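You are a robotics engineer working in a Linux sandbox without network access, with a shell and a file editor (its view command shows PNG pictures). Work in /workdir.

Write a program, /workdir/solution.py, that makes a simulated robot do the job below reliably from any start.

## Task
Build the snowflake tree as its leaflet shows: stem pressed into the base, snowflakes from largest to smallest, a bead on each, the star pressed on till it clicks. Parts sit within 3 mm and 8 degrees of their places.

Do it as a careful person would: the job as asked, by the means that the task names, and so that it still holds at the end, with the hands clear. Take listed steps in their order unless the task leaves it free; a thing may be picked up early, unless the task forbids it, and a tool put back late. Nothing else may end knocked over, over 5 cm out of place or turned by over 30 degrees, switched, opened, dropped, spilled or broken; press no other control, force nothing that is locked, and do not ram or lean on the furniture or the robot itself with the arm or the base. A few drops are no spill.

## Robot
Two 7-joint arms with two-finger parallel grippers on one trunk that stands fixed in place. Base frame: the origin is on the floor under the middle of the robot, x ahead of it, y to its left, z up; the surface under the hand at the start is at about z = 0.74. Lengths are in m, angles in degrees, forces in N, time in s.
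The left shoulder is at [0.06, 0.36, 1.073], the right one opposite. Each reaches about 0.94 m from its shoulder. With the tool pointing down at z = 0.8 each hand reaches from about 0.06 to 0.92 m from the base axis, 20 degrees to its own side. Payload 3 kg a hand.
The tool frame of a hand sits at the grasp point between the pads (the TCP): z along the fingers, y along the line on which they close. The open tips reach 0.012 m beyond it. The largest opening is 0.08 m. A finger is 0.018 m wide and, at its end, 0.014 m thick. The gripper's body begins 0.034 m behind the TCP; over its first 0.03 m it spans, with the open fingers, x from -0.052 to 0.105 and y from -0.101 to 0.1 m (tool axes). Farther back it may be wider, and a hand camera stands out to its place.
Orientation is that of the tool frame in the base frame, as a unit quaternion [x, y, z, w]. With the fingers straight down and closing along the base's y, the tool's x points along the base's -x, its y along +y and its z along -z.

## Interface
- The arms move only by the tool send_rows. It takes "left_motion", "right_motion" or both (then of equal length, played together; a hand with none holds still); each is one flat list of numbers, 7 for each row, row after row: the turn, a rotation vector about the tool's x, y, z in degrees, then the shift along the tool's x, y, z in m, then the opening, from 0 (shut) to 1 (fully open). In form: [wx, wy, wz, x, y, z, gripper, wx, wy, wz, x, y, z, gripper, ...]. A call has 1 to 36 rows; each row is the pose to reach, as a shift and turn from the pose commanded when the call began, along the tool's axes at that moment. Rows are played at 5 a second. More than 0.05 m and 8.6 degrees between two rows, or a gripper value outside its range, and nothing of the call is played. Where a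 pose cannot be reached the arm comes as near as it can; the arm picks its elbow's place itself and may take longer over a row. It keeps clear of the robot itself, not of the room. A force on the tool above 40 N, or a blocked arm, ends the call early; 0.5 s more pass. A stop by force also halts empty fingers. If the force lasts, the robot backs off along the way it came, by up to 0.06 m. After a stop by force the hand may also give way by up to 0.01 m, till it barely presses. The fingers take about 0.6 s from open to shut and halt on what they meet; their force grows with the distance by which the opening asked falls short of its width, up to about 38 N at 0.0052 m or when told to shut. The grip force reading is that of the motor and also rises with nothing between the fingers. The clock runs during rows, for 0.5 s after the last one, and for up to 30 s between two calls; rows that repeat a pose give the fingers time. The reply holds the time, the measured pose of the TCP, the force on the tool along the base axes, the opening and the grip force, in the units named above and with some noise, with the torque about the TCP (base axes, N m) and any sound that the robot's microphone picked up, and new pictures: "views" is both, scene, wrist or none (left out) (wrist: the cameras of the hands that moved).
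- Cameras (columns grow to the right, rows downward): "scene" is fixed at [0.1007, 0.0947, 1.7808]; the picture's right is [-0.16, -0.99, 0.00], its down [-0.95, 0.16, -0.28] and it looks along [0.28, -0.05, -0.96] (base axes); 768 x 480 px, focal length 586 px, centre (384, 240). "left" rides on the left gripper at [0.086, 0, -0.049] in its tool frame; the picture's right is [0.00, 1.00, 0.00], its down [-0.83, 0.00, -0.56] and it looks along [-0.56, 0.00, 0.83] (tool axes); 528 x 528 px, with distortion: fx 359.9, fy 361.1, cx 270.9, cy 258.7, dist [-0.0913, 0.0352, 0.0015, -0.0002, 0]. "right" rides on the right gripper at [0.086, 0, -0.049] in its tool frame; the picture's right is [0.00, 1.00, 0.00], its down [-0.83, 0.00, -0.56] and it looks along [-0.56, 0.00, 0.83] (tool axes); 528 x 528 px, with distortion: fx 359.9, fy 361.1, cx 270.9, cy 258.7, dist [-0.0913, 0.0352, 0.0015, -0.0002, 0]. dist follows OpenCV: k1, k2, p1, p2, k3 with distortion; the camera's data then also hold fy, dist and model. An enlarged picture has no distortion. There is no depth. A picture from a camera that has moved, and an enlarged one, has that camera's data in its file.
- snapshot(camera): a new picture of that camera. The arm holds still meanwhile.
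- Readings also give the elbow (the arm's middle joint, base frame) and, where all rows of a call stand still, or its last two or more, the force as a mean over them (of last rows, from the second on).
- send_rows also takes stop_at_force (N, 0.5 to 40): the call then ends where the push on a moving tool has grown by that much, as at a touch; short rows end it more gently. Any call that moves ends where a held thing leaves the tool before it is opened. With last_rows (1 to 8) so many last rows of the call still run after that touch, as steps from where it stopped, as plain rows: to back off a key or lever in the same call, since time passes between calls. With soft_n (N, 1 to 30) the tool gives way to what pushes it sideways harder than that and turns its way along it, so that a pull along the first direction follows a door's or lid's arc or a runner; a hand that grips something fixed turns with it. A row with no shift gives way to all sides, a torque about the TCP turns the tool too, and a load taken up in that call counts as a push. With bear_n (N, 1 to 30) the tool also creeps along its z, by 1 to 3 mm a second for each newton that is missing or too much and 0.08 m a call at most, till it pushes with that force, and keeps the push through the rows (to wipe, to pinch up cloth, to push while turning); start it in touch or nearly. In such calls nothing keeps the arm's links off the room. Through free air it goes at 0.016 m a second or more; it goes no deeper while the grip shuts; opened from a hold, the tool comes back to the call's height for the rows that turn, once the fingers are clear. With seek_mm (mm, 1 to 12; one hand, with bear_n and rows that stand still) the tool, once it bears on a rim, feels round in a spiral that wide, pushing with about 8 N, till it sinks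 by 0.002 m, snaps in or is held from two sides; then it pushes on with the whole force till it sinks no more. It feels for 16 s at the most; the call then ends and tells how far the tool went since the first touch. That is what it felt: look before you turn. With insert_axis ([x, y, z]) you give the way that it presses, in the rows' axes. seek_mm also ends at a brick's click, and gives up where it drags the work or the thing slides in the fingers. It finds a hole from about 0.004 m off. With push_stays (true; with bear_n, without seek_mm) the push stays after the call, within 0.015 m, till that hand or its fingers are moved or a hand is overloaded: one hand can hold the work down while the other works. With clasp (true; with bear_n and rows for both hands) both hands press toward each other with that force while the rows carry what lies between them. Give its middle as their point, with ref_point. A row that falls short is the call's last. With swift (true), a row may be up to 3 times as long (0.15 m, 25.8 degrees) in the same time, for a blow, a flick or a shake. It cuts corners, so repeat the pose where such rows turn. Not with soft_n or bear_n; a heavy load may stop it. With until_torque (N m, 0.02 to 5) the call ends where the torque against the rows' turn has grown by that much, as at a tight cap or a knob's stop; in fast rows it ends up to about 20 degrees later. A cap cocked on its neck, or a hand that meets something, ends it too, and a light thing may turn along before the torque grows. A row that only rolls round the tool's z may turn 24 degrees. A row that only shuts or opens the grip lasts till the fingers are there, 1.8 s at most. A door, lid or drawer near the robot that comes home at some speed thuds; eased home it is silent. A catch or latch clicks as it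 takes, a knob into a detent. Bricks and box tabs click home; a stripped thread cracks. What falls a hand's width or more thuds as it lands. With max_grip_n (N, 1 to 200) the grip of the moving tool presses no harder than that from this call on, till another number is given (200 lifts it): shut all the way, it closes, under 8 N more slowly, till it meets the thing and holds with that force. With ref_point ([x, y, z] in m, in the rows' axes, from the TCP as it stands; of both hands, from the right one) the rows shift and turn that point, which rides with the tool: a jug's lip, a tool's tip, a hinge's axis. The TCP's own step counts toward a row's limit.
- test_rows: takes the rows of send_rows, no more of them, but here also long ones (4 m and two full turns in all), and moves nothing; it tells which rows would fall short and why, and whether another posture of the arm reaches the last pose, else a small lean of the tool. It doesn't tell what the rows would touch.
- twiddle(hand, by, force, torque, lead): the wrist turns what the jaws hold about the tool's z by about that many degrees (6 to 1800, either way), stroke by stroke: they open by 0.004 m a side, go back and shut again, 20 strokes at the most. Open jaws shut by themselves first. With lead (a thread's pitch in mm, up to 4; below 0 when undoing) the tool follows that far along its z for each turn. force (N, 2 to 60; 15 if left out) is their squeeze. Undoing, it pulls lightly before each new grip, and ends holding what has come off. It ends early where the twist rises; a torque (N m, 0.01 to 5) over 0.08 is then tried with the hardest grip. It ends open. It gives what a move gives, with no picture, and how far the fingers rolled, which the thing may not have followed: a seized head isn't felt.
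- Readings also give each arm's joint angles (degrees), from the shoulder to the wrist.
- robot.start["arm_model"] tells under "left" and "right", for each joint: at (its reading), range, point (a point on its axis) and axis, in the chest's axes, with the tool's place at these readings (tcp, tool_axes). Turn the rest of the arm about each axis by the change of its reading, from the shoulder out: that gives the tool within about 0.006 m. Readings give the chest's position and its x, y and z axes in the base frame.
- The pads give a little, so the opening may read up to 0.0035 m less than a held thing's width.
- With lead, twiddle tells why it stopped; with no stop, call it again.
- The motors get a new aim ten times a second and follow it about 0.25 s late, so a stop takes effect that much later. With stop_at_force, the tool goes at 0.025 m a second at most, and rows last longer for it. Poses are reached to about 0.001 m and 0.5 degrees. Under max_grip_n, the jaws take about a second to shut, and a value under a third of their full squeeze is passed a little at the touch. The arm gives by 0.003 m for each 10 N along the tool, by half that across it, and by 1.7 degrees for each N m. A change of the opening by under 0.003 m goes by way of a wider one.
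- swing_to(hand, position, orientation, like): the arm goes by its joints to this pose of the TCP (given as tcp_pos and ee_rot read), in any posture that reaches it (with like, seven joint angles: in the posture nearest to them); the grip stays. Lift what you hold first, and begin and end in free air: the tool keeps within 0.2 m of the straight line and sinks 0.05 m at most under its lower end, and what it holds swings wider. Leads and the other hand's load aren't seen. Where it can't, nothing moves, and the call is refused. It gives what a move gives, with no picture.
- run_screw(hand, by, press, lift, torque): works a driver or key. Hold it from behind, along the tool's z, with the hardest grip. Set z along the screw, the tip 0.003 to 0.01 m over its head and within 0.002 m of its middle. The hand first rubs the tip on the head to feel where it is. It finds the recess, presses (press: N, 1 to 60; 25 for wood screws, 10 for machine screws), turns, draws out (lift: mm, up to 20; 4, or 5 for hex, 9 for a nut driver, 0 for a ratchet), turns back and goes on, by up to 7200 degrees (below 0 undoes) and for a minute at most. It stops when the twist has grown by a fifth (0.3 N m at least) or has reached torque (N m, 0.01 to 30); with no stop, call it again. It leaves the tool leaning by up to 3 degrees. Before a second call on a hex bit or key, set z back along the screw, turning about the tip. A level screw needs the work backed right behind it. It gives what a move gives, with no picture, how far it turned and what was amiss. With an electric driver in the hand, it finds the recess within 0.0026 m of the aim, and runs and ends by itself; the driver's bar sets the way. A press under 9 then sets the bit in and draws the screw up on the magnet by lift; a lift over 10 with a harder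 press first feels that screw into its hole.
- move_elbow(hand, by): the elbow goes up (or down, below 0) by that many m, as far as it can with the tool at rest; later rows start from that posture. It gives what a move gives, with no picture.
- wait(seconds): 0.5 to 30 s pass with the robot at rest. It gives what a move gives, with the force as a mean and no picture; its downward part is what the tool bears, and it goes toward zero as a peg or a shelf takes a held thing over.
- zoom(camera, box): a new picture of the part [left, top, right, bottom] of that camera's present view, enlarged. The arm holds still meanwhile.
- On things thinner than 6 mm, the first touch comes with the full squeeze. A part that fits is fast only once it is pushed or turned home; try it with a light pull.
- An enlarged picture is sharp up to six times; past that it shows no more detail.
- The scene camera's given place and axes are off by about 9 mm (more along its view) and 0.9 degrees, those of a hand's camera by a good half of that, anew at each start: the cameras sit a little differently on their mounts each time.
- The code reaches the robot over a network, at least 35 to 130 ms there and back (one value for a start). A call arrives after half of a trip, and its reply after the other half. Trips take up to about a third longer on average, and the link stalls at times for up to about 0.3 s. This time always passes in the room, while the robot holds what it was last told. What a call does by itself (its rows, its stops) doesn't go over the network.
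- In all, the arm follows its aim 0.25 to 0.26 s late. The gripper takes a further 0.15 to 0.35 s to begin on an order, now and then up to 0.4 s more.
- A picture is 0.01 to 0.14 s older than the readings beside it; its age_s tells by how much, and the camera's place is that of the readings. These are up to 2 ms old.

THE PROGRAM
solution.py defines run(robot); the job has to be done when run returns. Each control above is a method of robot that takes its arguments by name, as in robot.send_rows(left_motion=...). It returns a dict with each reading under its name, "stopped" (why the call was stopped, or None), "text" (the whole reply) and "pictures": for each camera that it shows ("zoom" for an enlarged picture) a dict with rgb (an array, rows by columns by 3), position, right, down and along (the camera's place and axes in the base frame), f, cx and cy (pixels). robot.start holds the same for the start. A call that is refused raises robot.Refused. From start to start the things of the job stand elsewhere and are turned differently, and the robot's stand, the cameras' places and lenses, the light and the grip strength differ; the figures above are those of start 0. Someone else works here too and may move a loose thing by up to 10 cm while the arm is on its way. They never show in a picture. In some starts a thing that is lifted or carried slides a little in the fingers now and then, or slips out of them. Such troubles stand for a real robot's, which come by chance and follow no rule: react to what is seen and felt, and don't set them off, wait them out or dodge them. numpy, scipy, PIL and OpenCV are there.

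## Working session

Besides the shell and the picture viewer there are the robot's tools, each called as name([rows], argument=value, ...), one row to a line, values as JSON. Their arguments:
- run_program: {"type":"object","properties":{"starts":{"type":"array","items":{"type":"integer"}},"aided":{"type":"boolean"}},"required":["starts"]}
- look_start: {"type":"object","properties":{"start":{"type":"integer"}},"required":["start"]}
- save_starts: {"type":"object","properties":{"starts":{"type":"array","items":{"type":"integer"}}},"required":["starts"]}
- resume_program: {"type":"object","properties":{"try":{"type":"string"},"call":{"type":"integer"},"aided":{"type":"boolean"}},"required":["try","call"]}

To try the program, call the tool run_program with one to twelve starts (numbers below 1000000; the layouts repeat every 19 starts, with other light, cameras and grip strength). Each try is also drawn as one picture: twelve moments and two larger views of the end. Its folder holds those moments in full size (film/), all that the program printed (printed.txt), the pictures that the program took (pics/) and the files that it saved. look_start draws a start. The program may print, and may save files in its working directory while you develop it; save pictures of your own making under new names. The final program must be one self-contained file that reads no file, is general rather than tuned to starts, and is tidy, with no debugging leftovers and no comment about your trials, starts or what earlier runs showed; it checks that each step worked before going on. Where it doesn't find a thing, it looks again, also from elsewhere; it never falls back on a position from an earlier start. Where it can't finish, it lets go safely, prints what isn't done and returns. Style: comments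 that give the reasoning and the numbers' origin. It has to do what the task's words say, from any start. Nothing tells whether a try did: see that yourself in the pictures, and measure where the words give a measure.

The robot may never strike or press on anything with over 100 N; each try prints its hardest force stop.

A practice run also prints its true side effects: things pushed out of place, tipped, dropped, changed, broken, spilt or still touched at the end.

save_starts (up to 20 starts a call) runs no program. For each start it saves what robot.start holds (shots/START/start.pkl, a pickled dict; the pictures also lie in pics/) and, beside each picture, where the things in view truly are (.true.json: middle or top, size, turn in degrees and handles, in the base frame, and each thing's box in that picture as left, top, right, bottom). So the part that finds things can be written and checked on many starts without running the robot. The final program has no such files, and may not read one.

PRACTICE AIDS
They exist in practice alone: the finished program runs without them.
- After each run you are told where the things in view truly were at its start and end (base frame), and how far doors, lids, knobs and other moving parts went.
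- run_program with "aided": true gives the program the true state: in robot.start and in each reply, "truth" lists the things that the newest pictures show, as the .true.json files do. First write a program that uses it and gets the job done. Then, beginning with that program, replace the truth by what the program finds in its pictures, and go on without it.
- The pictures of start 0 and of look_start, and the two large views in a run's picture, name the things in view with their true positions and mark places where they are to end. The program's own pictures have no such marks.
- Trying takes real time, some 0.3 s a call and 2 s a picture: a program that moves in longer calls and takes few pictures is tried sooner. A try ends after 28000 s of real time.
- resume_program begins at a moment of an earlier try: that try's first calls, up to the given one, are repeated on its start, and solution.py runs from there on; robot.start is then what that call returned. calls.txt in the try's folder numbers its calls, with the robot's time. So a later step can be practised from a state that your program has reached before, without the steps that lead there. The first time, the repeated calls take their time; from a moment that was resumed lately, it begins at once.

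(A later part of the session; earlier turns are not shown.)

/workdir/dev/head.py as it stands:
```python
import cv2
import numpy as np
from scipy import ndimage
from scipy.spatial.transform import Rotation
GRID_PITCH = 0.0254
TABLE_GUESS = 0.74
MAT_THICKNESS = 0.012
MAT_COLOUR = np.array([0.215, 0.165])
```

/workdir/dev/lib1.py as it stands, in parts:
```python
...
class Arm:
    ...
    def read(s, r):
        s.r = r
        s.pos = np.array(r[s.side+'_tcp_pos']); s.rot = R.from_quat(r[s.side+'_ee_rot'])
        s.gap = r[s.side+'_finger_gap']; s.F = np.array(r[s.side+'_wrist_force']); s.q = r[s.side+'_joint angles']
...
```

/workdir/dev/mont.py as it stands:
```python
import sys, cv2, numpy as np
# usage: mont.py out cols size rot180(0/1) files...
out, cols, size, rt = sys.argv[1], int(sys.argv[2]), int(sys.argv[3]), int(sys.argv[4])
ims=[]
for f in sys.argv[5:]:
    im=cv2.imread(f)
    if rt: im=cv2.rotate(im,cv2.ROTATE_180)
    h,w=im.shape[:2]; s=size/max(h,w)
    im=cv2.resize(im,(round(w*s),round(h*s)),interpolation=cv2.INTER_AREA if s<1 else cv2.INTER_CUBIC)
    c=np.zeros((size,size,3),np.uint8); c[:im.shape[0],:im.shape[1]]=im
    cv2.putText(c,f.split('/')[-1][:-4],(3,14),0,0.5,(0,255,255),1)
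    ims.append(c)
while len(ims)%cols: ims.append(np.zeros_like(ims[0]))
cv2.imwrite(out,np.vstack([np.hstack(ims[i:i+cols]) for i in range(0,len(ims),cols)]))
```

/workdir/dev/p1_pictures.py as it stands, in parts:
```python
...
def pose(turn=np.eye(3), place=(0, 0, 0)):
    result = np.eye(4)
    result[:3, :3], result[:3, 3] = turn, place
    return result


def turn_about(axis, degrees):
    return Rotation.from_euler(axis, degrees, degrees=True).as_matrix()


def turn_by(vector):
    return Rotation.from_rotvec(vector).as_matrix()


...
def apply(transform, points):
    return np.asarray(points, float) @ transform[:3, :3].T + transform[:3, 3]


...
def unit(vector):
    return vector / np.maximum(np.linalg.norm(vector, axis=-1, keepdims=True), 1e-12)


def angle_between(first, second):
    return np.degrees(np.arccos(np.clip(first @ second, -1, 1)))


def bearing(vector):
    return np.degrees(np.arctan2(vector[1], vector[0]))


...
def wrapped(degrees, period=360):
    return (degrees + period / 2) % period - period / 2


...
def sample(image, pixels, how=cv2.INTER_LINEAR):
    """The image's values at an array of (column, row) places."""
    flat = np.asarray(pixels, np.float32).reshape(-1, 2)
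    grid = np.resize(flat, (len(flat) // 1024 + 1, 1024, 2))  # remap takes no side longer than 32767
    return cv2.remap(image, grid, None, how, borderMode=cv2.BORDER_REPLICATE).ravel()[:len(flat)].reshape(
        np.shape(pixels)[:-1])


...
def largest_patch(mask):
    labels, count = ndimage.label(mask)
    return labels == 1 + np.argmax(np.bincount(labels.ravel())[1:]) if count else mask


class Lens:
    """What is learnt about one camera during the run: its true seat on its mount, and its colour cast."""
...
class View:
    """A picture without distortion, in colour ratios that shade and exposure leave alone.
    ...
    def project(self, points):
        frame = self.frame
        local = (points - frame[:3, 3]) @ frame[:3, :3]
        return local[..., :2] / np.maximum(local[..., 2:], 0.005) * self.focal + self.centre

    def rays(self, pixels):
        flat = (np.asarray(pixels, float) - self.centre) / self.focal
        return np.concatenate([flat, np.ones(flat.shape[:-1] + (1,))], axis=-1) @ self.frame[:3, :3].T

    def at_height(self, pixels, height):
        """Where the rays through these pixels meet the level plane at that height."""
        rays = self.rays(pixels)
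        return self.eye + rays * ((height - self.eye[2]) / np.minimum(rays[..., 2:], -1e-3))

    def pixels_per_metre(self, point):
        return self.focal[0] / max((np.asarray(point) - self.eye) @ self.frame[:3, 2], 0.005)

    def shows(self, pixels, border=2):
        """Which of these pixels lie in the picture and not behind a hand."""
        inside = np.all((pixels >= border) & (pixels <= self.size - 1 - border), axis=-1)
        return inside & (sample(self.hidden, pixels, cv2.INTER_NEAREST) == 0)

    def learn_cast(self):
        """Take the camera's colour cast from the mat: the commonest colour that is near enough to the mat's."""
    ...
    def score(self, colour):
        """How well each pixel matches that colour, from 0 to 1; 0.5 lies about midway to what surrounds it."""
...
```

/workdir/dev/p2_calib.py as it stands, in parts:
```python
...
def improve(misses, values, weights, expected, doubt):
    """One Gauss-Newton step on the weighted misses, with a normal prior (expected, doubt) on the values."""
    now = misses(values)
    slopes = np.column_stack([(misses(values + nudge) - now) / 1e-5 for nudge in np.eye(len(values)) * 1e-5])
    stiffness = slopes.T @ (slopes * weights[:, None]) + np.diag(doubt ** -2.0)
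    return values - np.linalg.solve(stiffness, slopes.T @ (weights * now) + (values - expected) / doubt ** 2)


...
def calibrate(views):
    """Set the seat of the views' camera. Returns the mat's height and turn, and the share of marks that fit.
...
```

```bash
cd /workdir && cat > dev/p3_shapes.py <<'E'
# ------------------------------------------------------------------ the parts' shapes, and fitting them to pictures
# Sizes were measured in enlarged pictures of the kit. A part's z axis is the one that ends along the stem.

def ring(radius, height, sides=24):
    angles = np.arange(sides) * 2 * np.pi / sides
    return np.column_stack([radius * np.cos(angles), radius * np.sin(angles), np.full(sides, height)])


def lathed(*profile):
    """Corners of the convex round body with these (radius, height) pairs, given in mm."""
    return np.vstack([ring(radius / 1000, height / 1000) for radius, height in profile])


def plate(corners, thickness):
    return np.array([[x, y, z] for x, y in corners for z in (-thickness / 2, thickness / 2)])


def box(*spans):
    """Corners of the box with these spans along x, y and z, given in mm."""
    return np.array(list(itertools.product(*spans))) / 1000


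class Shape:
    """A part as a union of convex pieces.

    step: it looks the same after a turn of so many degrees about z (0: round); flips: also upside down.
    hole: the radius and height of a dark opening in its top.
    """

    def __init__(self, kind, colour, pieces, step=0, flips=False, hole=None):
        self.kind, self.colour, self.pieces, self.step, self.flips, self.hole = kind, colour, pieces, step, flips, hole
        self.corners = np.vstack(pieces)
        self.radius = np.linalg.norm(self.corners[:, :2], axis=1).max()
        self.bottom, self.top = self.corners[:, 2].min(), self.corners[:, 2].max()

    def upright(self, place):
        """The same placing, with z turned upward if the shape cannot tell."""
        return place @ pose(turn_about("x", 180)) if self.flips and place[2, 2] < 0 else place

    def hulls(self, place, flatten):
        """For each piece, the corners on its outline (in the part's frame) and where `flatten` puts them."""
        for piece in self.pieces:
            flat = np.clip(flatten(apply(place, piece)), -1e5, 1e5).astype(np.float32)
            order = cv2.convexHull(flat, returnPoints=False).ravel()
            yield piece[order], flat[order]


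def flake_shape(colour, radius):
    """Six arms, each a bar with a diamond at its end and two branches, on a hub. One tip lies along x."""
    bar = max(0.085, 0.003 / radius)
    arm = [[(0, bar), (0.8, bar), (0.8, -bar), (0, -bar)],
           [(1, 0), (0.82, 0.145), (0.66, 0), (0.82, -0.145)],
           [(0.37, 0), (0.495, 0.24), (0.655, 0.295), (0.64, 0.14), (0.56, 0)],
           [(0.37, 0), (0.495, -0.24), (0.655, -0.295), (0.64, -0.14), (0.56, 0)]]
    pieces = [plate(np.array(corners) * radius, 0.004) @ turn_about("z", angle).T
              for corners in arm for angle in range(0, 360, 60)]
    return Shape("flake", colour, pieces + [lathed((12.2, -2), (12.2, 2))], step=60, flips=True)


def star_shape():
    """Five points in the x-z plane, on a socket that opens downward. The origin is the star's middle."""
    kite = np.array([(0, 0), (-0.0073, 0.010), (0, 0.026), (0.0073, 0.010)])
    upward = plate(kite, 0.0105) @ turn_about("x", 90).T
    return Shape("star", "gold", [upward @ turn_about("y", angle).T for angle in range(0, 360, 72)]
                 + [lathed((6.5, -36), (6.5, -10))], step=180)


FLAKES = [flake_shape(("green", "white")[level % 2], 0.057 - 0.005 * level) for level in range(7)]
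BEAD = Shape("bead", "red", [lathed((7.8, -7.5), (9.9, -3.8), (10.5, 0), (9.9, 3.8), (7.8, 7.5))],
             flips=True, hole=(0.0047, 0.0075))
BASE = Shape("base", "white", [lathed((50, -22), (50, -3), (47, 0))], hole=(0.004, 0.0))
# The stem's origin is the shoulder under its collar; the pin below it goes into the base.
STEM = Shape("stem", "wood", [lathed((3.5, 24), (3.5, 165), (1.3, 170))])
STEM_FOOT = Shape("stem", "wood", [lathed((12, 0), (11, 24)), lathed((3.5, -15), (3.5, 0))])
STAR = star_shape()


def cover(mask, shape, place, view):
    """Fill in the mask where the shape shows in the view; returns its pieces' outlines."""
    hulls = list(shape.hulls(place, view.project))
    for _, pixels in hulls:
        cv2.fillConvexPoly(mask, np.round(pixels * 16).astype(np.int32), 1, shift=4)
    return hulls


def outline(shape, place, view):
    """Points (in the part's frame) along the shape's outline in the view, with outward normals in the picture."""
    mask = np.zeros_like(view.hidden)
    hulls = cover(mask, shape, place, view)
    starts, pixels = (np.vstack([hull[i] for hull in hulls]) for i in (0, 1))
    spans, runs = (np.vstack([np.roll(hull[i], -1, axis=0) - hull[i] for hull in hulls]) for i in (0, 1))
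    lengths = np.minimum(np.linalg.norm(runs, axis=1), 2000)
    stations = np.linspace(0, lengths.sum(), int(np.clip(lengths.sum() / 2, 40, 900)), endpoint=False)
    edge = np.minimum(np.searchsorted(np.cumsum(lengths), stations, "right"), len(lengths) - 1)
    points = starts[edge] + spans[edge] * (1 - (np.cumsum(lengths)[edge] - stations) / (lengths[edge] + 1e-9))[:, None]
    normals = unit(runs[edge])[:, ::-1] * [1, -1]
    outside = sample(mask, view.project(apply(place, points)) + 2 * normals, cv2.INTER_NEAREST) == 0
    return points[outside], normals[outside]


def hole_rim(shape, place, view):
    """The same for the rim of the shape's hole, if that faces the camera."""
    toward = unit(apply(np.linalg.inv(place), view.eye))
    if shape.hole is None or abs(toward[2]) < 0.25:
        return np.zeros((0, 3)), np.zeros((0, 2))
    points = ring(shape.hole[0], shape.hole[1] * np.sign(toward[2]), 32)
    pixels = view.project(apply(place, points))
    normals = unit(np.roll(pixels, -1, axis=0) - np.roll(pixels, 1, axis=0))[:, ::-1] * [1, -1]
    return points, normals * np.sign(np.sum(normals * (pixels - pixels.mean(axis=0))))


def nearest_edges(image, pixels, normals, reach):
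    """How far along each normal the image falls off, within `reach` pixels, and whether it does at all."""
    step = max(reach / 12, 0.4)
    span = max(2, round(3 / step))  # an edge is about three pixels wide
    stations = (np.arange(25 + span) - 12 - span / 2) * step
    profiles = sample(image, pixels[:, None] + normals[:, None] * stations[:, None])
    falls = profiles[:, :-span] - profiles[:, span:]
    best = np.argmax(falls * (1 - 0.5 * np.linspace(-1, 1, 25) ** 2), axis=1)
    window = best[:, None] + np.arange(span)
    steps = np.maximum(np.take_along_axis(-np.diff(profiles, axis=1), window, axis=1), 1e-6)
    return (steps * (stations[window] + step / 2)).sum(axis=1) / steps.sum(axis=1), falls[range(len(best)), best] > 0.3


def fit(shape, guess, views, doubt, pivot=None, reach=0.005):
    """Move the shape till its outline lies on the pictures' edges.

    doubt: how far it may be from the guess, in degrees about and in mm along the axes of `pivot` (by
    default the base axes at the part's origin). Returns the placing and the share of the outline in view
    that lies on an edge.
    """
    pivot = pose(place=guess[:3, 3]) if pivot is None else pivot
    relative = np.linalg.inv(pivot) @ guess
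    doubt = np.concatenate([np.radians(doubt[:3]), np.array(doubt[3:]) / 1000, [0.7]])
    values = np.zeros(7)  # the last is how many pixels blur and colour thresholds swell the outline

    def placed(trial):
        return pivot @ pose(turn_by(trial[:3]), trial[3:6]) @ relative

    def misses(trial):
        place = placed(trial)
        return np.concatenate([np.sum((view.project(apply(place, points)) - edges) * normals, axis=1) + swell * trial[6]
                               for view, points, normals, edges, swell in matches])

    for window in np.geomspace(reach, 0.001, 7):
        place, matches, weights, hits, whole = placed(values), [], [], [], 0
        for view in views:
            scale = view.pixels_per_metre(place[:3, 3])
            for (points, normals), image, swell in ((outline(shape, place, view), view.score(shape.colour), 1),
                                                    (hole_rim(shape, place, view), -view.light, 0)):
                pixels = view.project(apply(place, points))
                shown = view.shows(pixels)
                whole += len(shown)
                if shown.sum() < 8:
                    continue
                points, normals, pixels = points[shown], normals[shown], pixels[shown]
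                offsets, found = nearest_edges(image, pixels, normals, window * scale)
                matches.append((view, points, normals, pixels + normals * offsets[:, None], swell))
                strays = offsets - swell * values[6]
                # Errors along an outline go together, so a whole outline counts as 25 measurements.
                weight = 25 / len(shown) / max(1.0, 0.0003 * scale) ** 2
                weights.append(found * weight / (1 + (strays / max(1.2, 0.6 * window * scale)) ** 2) ** 2)
                hits.append(found & (abs(strays) < max(1.2, 0.0007 * scale)))
        if sum(map(len, hits)) < max(1, 0.1 * whole):
            return guess, 0.0
        values = improve(misses, values, np.concatenate(weights), np.zeros(7), doubt)
    return shape.upright(placed(values)), float(np.concatenate(hits).mean())


E
cat > dev/off.py <<'E'
import json, glob, time, sys, os
for f in ('head','p1_pictures','p2_calib','p3_shapes','p4_world'):
    if os.path.exists(f'/workdir/dev/{f}.py'): exec(open(f'/workdir/dev/{f}.py').read())
np.set_printoptions(precision=4, suppress=True, linewidth=170)
def pic(path):
    p = json.load(open(path[:-4]+'.json')); p['rgb'] = cv2.imread(path)[..., ::-1]; return p
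def truth(s):
    T={}
    for f in glob.glob(f'/workdir/shots/{s%19}/pics/*.true.json'):
        for t in json.load(open(f))['things']: T[(t['name'],tuple(t['centre']))]=t
    return list(T.values())
def picture_of(view, items, size=400, crop=True):
    im = view.rgb[..., ::-1].copy(); pts=[]
    for shape, place in items:
        for P,_ in (outline(shape,place,view), hole_rim(shape,place,view)):
            if len(P): pts.append(view.project(apply(place,P)))
    pts=np.vstack(pts); lo,hi=np.clip(pts.min(0),0,528),np.clip(pts.max(0),0,528)
    c=(lo+hi)/2; h=max((hi-lo).max()*.62,20) if crop else 264
    if not crop: c=view.size/2
    k=size/(2*h); M=np.array([[k,0,size/2-k*c[0]],[0,k,size/2-k*c[1]]])
    im[view.hidden>0]=im[view.hidden>0]*.6+np.array([100,0,0])
    im=cv2.warpAffine(im,M,(size,size),flags=cv2.INTER_CUBIC)
    for p in pts@M[:,:2].T+M[:,2]:
        if abs(p).max()<5000: cv2.circle(im,(int(p[0]*16),int(p[1]*16)),12,(255,255,0),-1,cv2.LINE_AA,4)
    return im
def montage(ims, cols, out='/tmp/a.png'):
    ims=list(ims)
    while len(ims)%cols: ims.append(ims[0]*0)
    cv2.imwrite(out,np.vstack([np.hstack(ims[i:i+cols]) for i in range(0,len(ims),cols)]))
_init=View.__init__
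def _keep(self,picture,lens):
    _init(self,picture,lens); rgb=np.ascontiguousarray(picture['rgb'])
    if 'dist' in picture: rgb=cv2.undistort(rgb,np.array([[self.focal[0],0,self.centre[0]],[0,self.focal[1],self.centre[1]],[0,0,1]]),np.asarray(picture['dist'],float))
    self.rgb=rgb
View.__init__=_keep
E
sed -i '1i import itertools\n' dev/head.py
cat > dev/t7.py <<'E'
exec(open('/workdir/dev/off.py').read())
run='010_start7'; V={}
for side in ('left','right'):
    fs = sorted(glob.glob(f'runs/{run}/pics/*_{side}.png'))[1:7]
    lens = Lens(); vs = [View(pic(f), lens) for f in fs]; vs[0].learn_cast(); calibrate(vs[1:]); V[side]=vs[1:]
ims=[]
for t in truth(7)+[dict(name='base',centre=[.69,-.03,.774],yaw=0,tilt=0)]:
    n=t['name']; c=np.array(t['centre']); vs=V['left' if c[1]>0 else 'right']
    if 'flake' in n: sh=FLAKES[round((.114-t['size'][0])/.01)]
    elif 'bead' in n: sh=BEAD
    elif 'stem' in n: sh=STEM; c[2]=.768
    elif 'star' in n: sh=STAR; c[2]=.788
    else: sh=BASE
    g=pose(turn_about('z',t['yaw']+4),c+[.002,-.002,.002]); t0=time.time()
    p,q=fit(sh,g,vs,[20,20,20,5,5,5])
    print(n[:18].ljust(18),((p[:3,3]-c)*1e3).round(1),'yaw %.1f tilt %.1f(%d) q %.2f t %.2f'%(wrapped(bearing(p[:3,0])-t['yaw']),angle_between(p[:3,2],UP),t['tilt'],q,time.time()-t0))
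    v=min(vs,key=lambda v:np.linalg.norm(v.project(c)-[264,200])); ims.append(picture_of(v,[(sh,p)],250))
montage(ims,6)
E
python dev/t7.py
```

```text
huge green snowfla [-0.4  0.6  0.3] yaw 0.2 tilt 0.7(0) q 0.84 t 0.23
red wooden bead    [0.2 0.4 0.8] yaw -2.3 tilt 4.7(0) q 0.78 t 0.14
large white snowfl [0.1 0.3 0.1] yaw -0.1 tilt 1.1(0) q 0.88 t 0.26
red wooden bead    [-0.1  0.4  1.2] yaw 4.2 tilt 2.0(0) q 0.97 t 0.17
large green snowfl [-0.5  0.2  0.6] yaw 0.1 tilt 1.5(0) q 0.81 t 0.22
red wooden bead    [0.7 0.9 0.2] yaw -6.6 tilt 40.9(54) q 0.52 t 0.08
medium white snowf [-0.   0.4  0.1] yaw 0.0 tilt 1.4(0) q 0.84 t 0.20
red wooden bead    [-0.3  1.1  1.6] yaw 4.7 tilt 2.8(180) q 0.88 t 0.08
medium green snowf [0.  0.5 0. ] yaw 0.3 tilt 2.7(0) q 0.71 t 0.16
red wooden bead    [-0.5  0.7 -0.2] yaw -1.2 tilt 4.3(180) q 0.83 t 0.08
small white snowfl [0.1 0.4 0.2] yaw 0.0 tilt 2.1(0) q 0.62 t 0.18
red wooden bead    [0.  0.4 1. ] yaw 2.7 tilt 3.2(0) q 0.88 t 0.08
small green snowfl [-0.2  0.2  0.2] yaw 0.2 tilt 2.1(0) q 0.73 t 0.17
red wooden bead    [0.4 0.6 0.2] yaw 4.3 tilt 5.1(180) q 0.93 t 0.07
tree stem          [-0.2  0.1 -0.4] yaw -0.6 tilt 0.0(0) q 0.90 t 0.13
gold star topper   [ 0.1  0.4 -0.7] yaw -0.0 tilt 0.4(0) q 0.90 t 0.15
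base               [-0.2  0.   1. ] yaw 4.3 tilt 1.1(0) q 0.89 t 0.10
```

View /tmp/a.png

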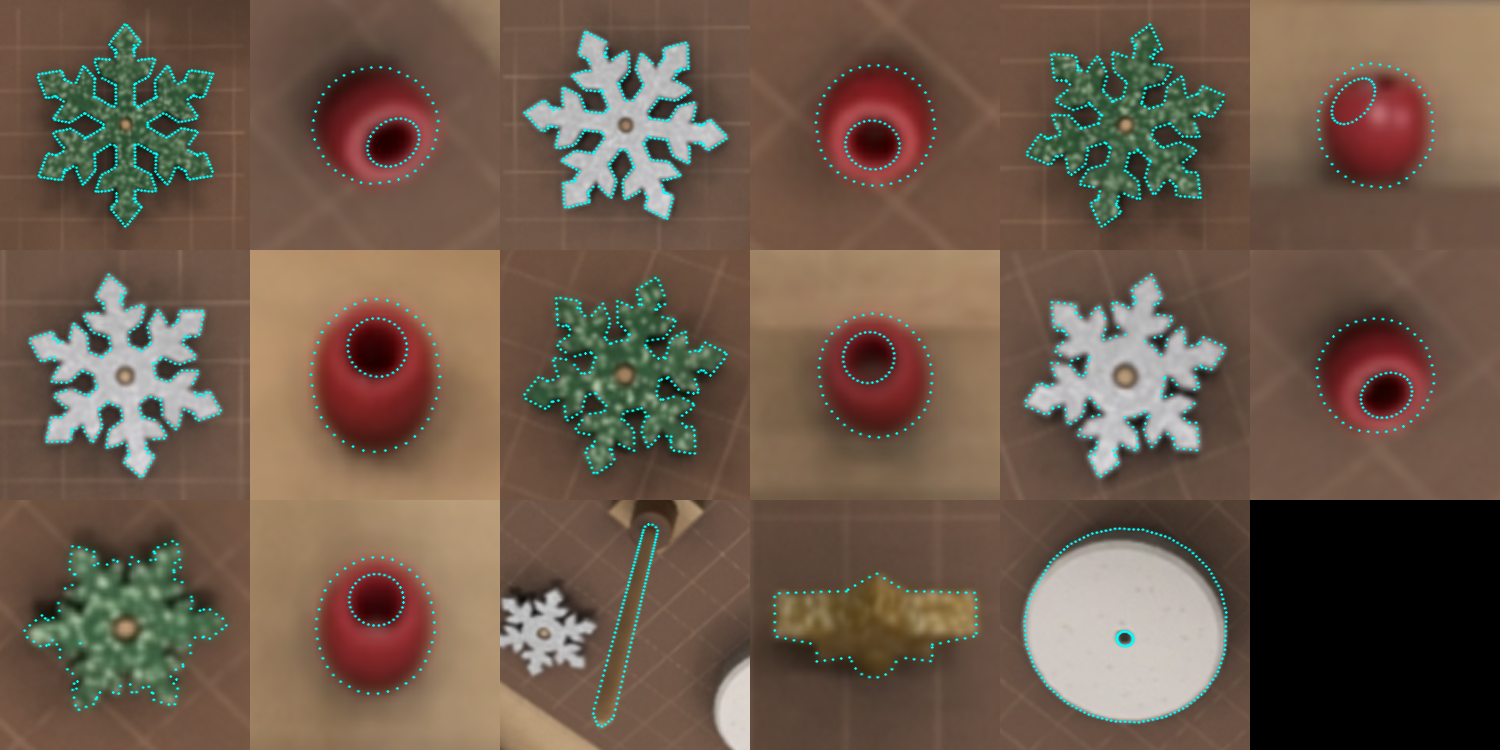

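```bash
cd /workdir && cat >> dev/off.py <<'E'
def survey(run):
    V={}
    for side in ('left','right'):
        fs = sorted(glob.glob(f'runs/{run}/pics/*_{side}.png'))[1:7]
        lens = Lens(); vs = [View(pic(f), lens) for f in fs]; vs[0].learn_cast(); calibrate(vs[1:]); V[side]=vs
    return V
E
cat > dev/t8.py <<'E'
exec(open('/workdir/dev/off.py').read())
V=survey('010_start7'); vs=V['left']+V['right']
X,Y=np.meshgrid(np.arange(.35,1.15,.002),np.arange(-.6,.7,.002),indexing='ij')
def top(col,z,op):
    P=np.stack([X,Y,np.full_like(X,z)],-1); L=[]
    for v in vs:
        px=v.project(P); L.append(np.where(v.shows(px),sample(v.score(col),px),np.nan))
    return op(np.array(L),axis=0)
import warnings; warnings.simplefilter('ignore')
a=np.stack([top('white',.74,np.nanmean),top('table',.74,np.nanmax),top('mat',.752,np.nanmax)],-1)
b=np.stack([top('white',.74,np.nanmean),top('table',.74,np.nanmean),top('mat',.752,np.nanmean)],-1)
cv2.imwrite('/tmp/a.png',np.nan_to_num(np.hstack([a,b]))[::-1,::-1]*255)
E
python dev/t8.py; python dev/mont.py /tmp/b.png 2 760 0 shots/7/pics/000_scene.png shots/12/pics/000_scene.png
```

```text
[ WARN:0@5.748] global loadsave.cpp:1063 imwrite_ Unsupported depth image for selected encoder is fallbacked to CV_8U.
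```

View /tmp/a.png

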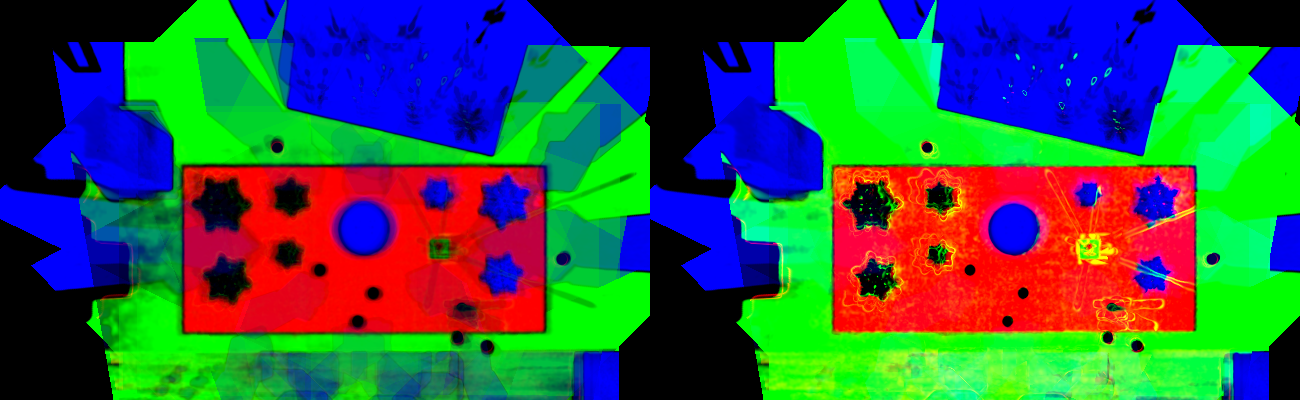

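View /tmp/b.png

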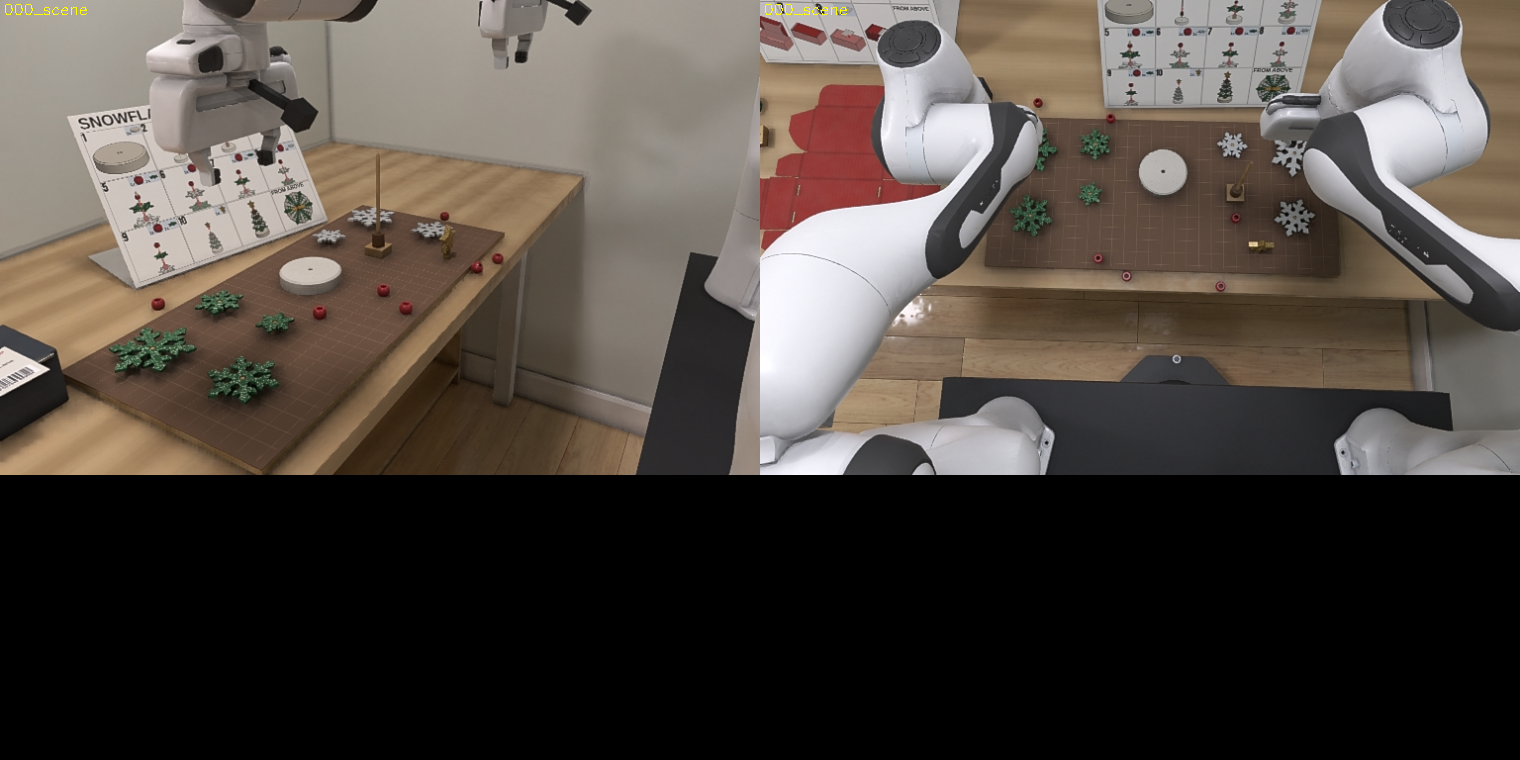

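```bash
cd /workdir && python - <<'E'
import cv2,numpy as np
ims=[]
for s in range(19):
    im=cv2.resize(cv2.imread(f'shots/{s}/pics/000_scene.png'),(400,250),interpolation=cv2.INTER_AREA); cv2.putText(im,str(s),(3,20),0,.7,(0,255,255),2); ims.append(im)
ims.append(ims[0]*0)
cv2.imwrite('/tmp/a.png',np.vstack([np.hstack(ims[i:i+4]) for i in range(0,20,4)]))
E
cat > dev/t9.py <<'E'
exec(open('/workdir/dev/off.py').read())
# leaflet: slope and height from the scene camera of start 7 (corners read off the picture)
v=View(pic('shots/7/pics/000_scene.png'),Lens()); k=768/760
foot=v.at_height(np.array([[135,287],[328,220]])*k,.74); d=unit(foot[1]-foot[0]); n=np.cross(UP,d); print(foot,np.linalg.norm(foot[1]-foot[0]))
ray=v.rays(np.array([67,116])*k); t=((foot[0]-v.eye)@d)/(ray@d); p=v.eye+ray*t; print('top corner',p,'back',(p-foot[0])@n,'up',p[2]-.74)
E
python dev/t9.py
```

```text
[[ 0.9314  0.1118  0.74  ]
 [ 0.8332 -0.2902  0.74  ]] 0.41382338215566195
top corner [1.0773 0.0762 0.9947] back 0.1501441877565988 up 0.25471508446555946
```

View /tmp/a.png

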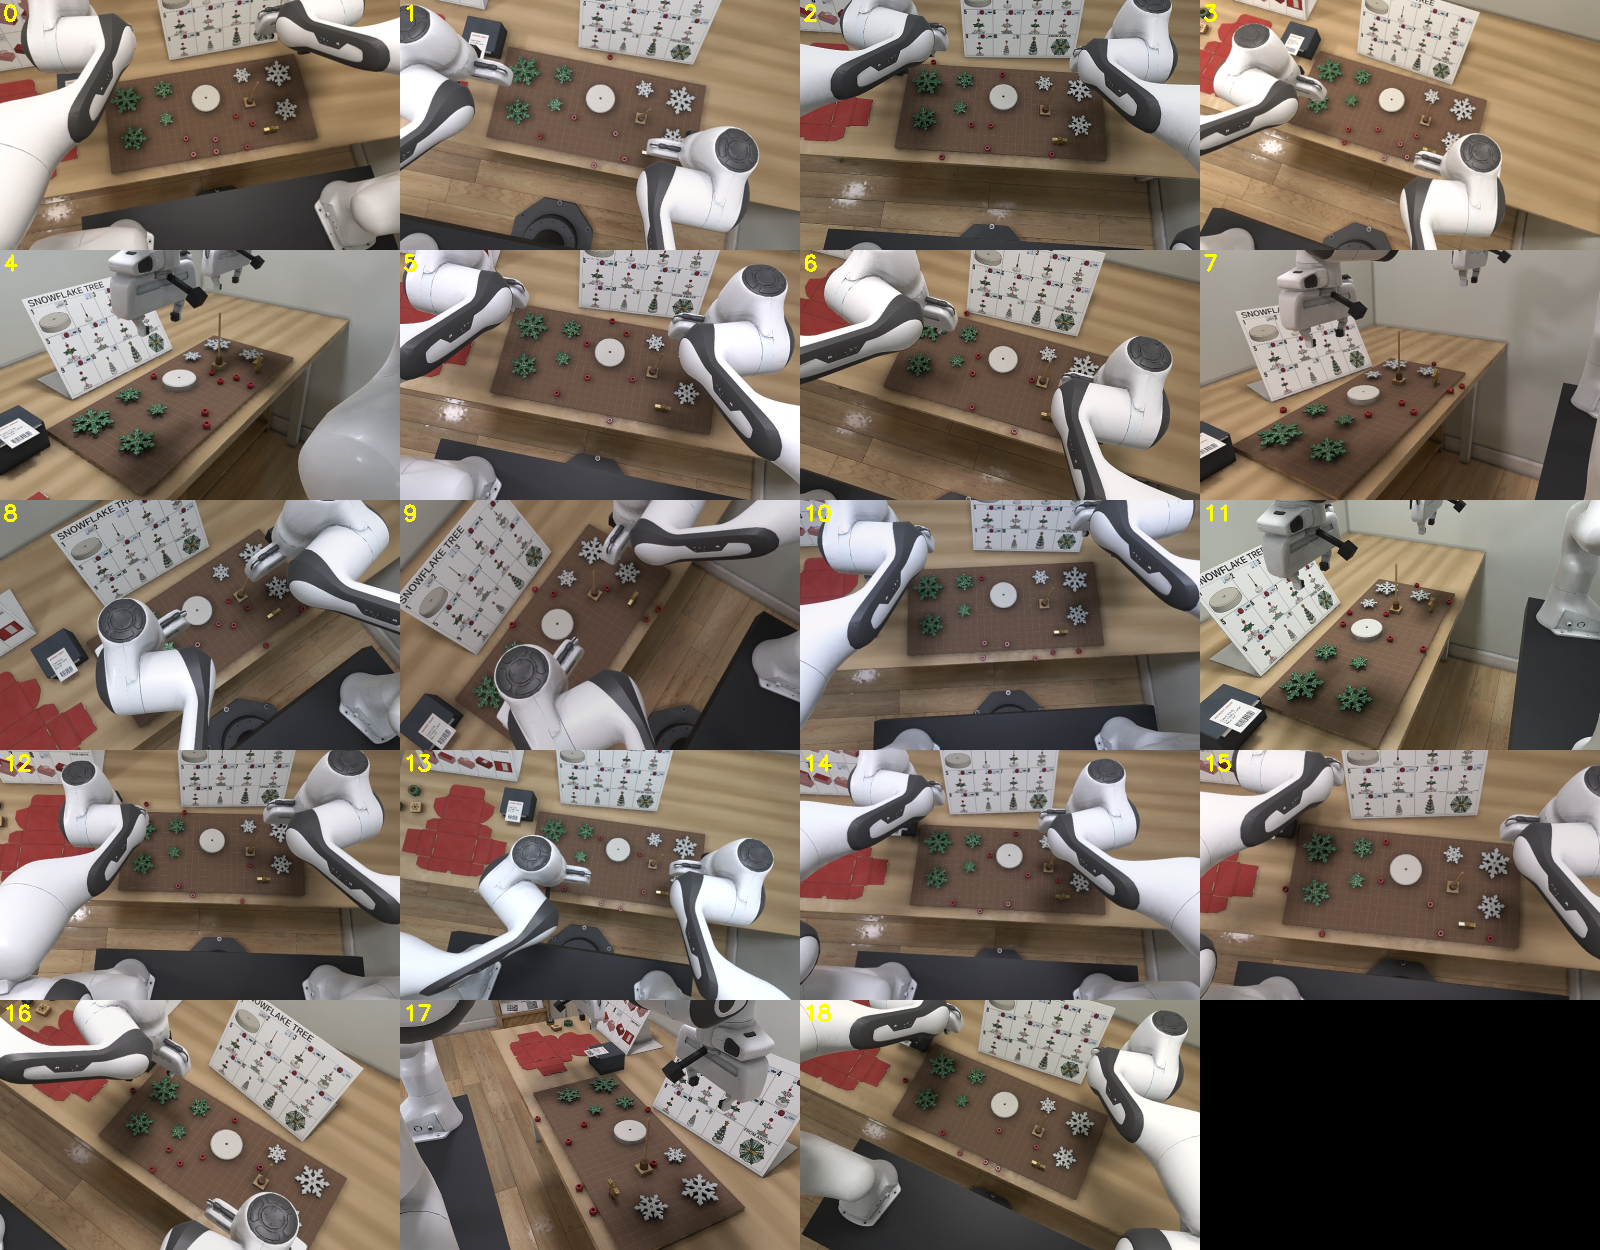

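```bash
cd /workdir && cat > dev/t9.py <<'E'
exec(open('/workdir/dev/off.py').read())
v=View(pic('shots/7/pics/000_scene.png'),Lens()); k=768/760
print('table corner',v.at_height(np.array([[583,176],[330,141]])*k,.74),'wall foot',v.at_height(np.array([[650,432],[520,378]])*k,0.0))
import warnings; warnings.simplefilter('ignore')
for run,o in (('010_start7',(.2,-.05)),('010_start9',(.2,-.1))):
    V=survey(run); vs=V['left'][1:]+V['right'][1:]
    xs,ys=np.arange(.25,.68,.001),np.arange(-.42,.56,.001)
    X,Y=np.meshgrid(xs+o[0],ys+o[1],indexing='ij'); P=np.stack([X,Y,np.full_like(X,.752)],-1); L=[]
    for v in vs:
        px=v.project(P); L.append(np.where(v.shows(px),sample(v.score('mat'),px),np.nan))
    m=largest_patch(np.nanmean(L,0)>.5); r=np.nonzero(m.sum(1)>.5*m.sum(1).max())[0]; c=np.nonzero(m.sum(0)>.5*m.sum(0).max())[0]
    print(xs[r[[0,-1]]],ys[c[[0,-1]]])
import pickle
for s in range(19):
    st=pickle.load(open(f'shots/{s}/start.pkl','rb')); print(s,st['left_tcp_pos'],st['right_tcp_pos'],st['chest position'],end=' | ' if s%2==0 else '\n')
E
python dev/t9.py
```

```text
table corner [[ 0.4471 -0.8752  0.74  ]
 [ 1.2204 -0.8568  0.74  ]] wall foot [[ 0.1707 -0.9203  0.    ]
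 [ 0.5763 -0.9804  0.    ]]
[0.285 0.614] [-0.338  0.38 ]
[0.287 0.615] [-0.338  0.379]
0 [0.5162, 0.289, 1.0992] [0.5491, -0.2207, 1.0253] [0.0001, 0.0, 1.073] | 1 [0.6194, 0.1728, 1.0621] [0.5296, -0.3664, 1.0408] [0.0002, -0.0002, 1.0732]
2 [0.6407, 0.2209, 1.0263] [0.6053, -0.3006, 1.018] [0.0, -0.0001, 1.0732] | 3 [0.5795, 0.2614, 1.0047] [0.4766, -0.233, 1.037] [0.0, 0.0001, 1.0729]
4 [0.5137, 0.2144, 1.0355] [0.5926, -0.1521, 1.0238] [-0.0001, -0.0, 1.0732] | 5 [0.5066, 0.3246, 1.0527] [0.4999, -0.2118, 1.0512] [0.0001, -0.0001, 1.073]
6 [0.5857, 0.1608, 1.0765] [0.5261, -0.3041, 1.0332] [-0.0001, 0.0, 1.0727] | 7 [0.634, 0.1648, 1.0051] [0.456, -0.2602, 1.0954] [0.0001, -0.0, 1.0729]
8 [0.5139, 0.1026, 1.0579] [0.5078, -0.2601, 1.0898] [0.0001, 0.0001, 1.073] | 9 [0.5323, 0.0974, 1.0895] [0.6029, -0.3201, 1.019] [0.0, 0.0, 1.073]
10 [0.611, 0.3003, 1.0822] [0.6506, -0.2432, 1.0894] [-0.0002, -0.0001, 1.073] | 11 [0.6409, 0.19, 1.0613] [0.5174, -0.2256, 1.0581] [0.0001, 0.0002, 1.0732]
12 [0.5369, 0.3626, 1.0225] [0.5255, -0.1535, 1.0936] [0.0002, -0.0, 1.0731] | 13 [0.4078, 0.0481, 1.0717] [0.4696, -0.3688, 1.0508] [0.0001, 0.0, 1.0731]
14 [0.5935, 0.2677, 1.0145] [0.5125, -0.2024, 1.0329] [0.0, 0.0, 1.073] | 15 [0.6202, 0.2897, 1.015] [0.5093, -0.2836, 1.043] [0.0001, -0.0, 1.0731]
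16 [0.6714, 0.1434, 1.0499] [0.4458, -0.2712, 1.0248] [0.0002, 0.0001, 1.0728] | 17 [0.5924, 0.3392, 0.9983] [0.6025, -0.2447, 1.068] [0.0001, -0.0003, 1.073]
18 [0.5449, 0.3359, 1.0204] [0.6012, -0.2207, 1.0118] [-0.0001, 0.0001, 1.0731] | 
```

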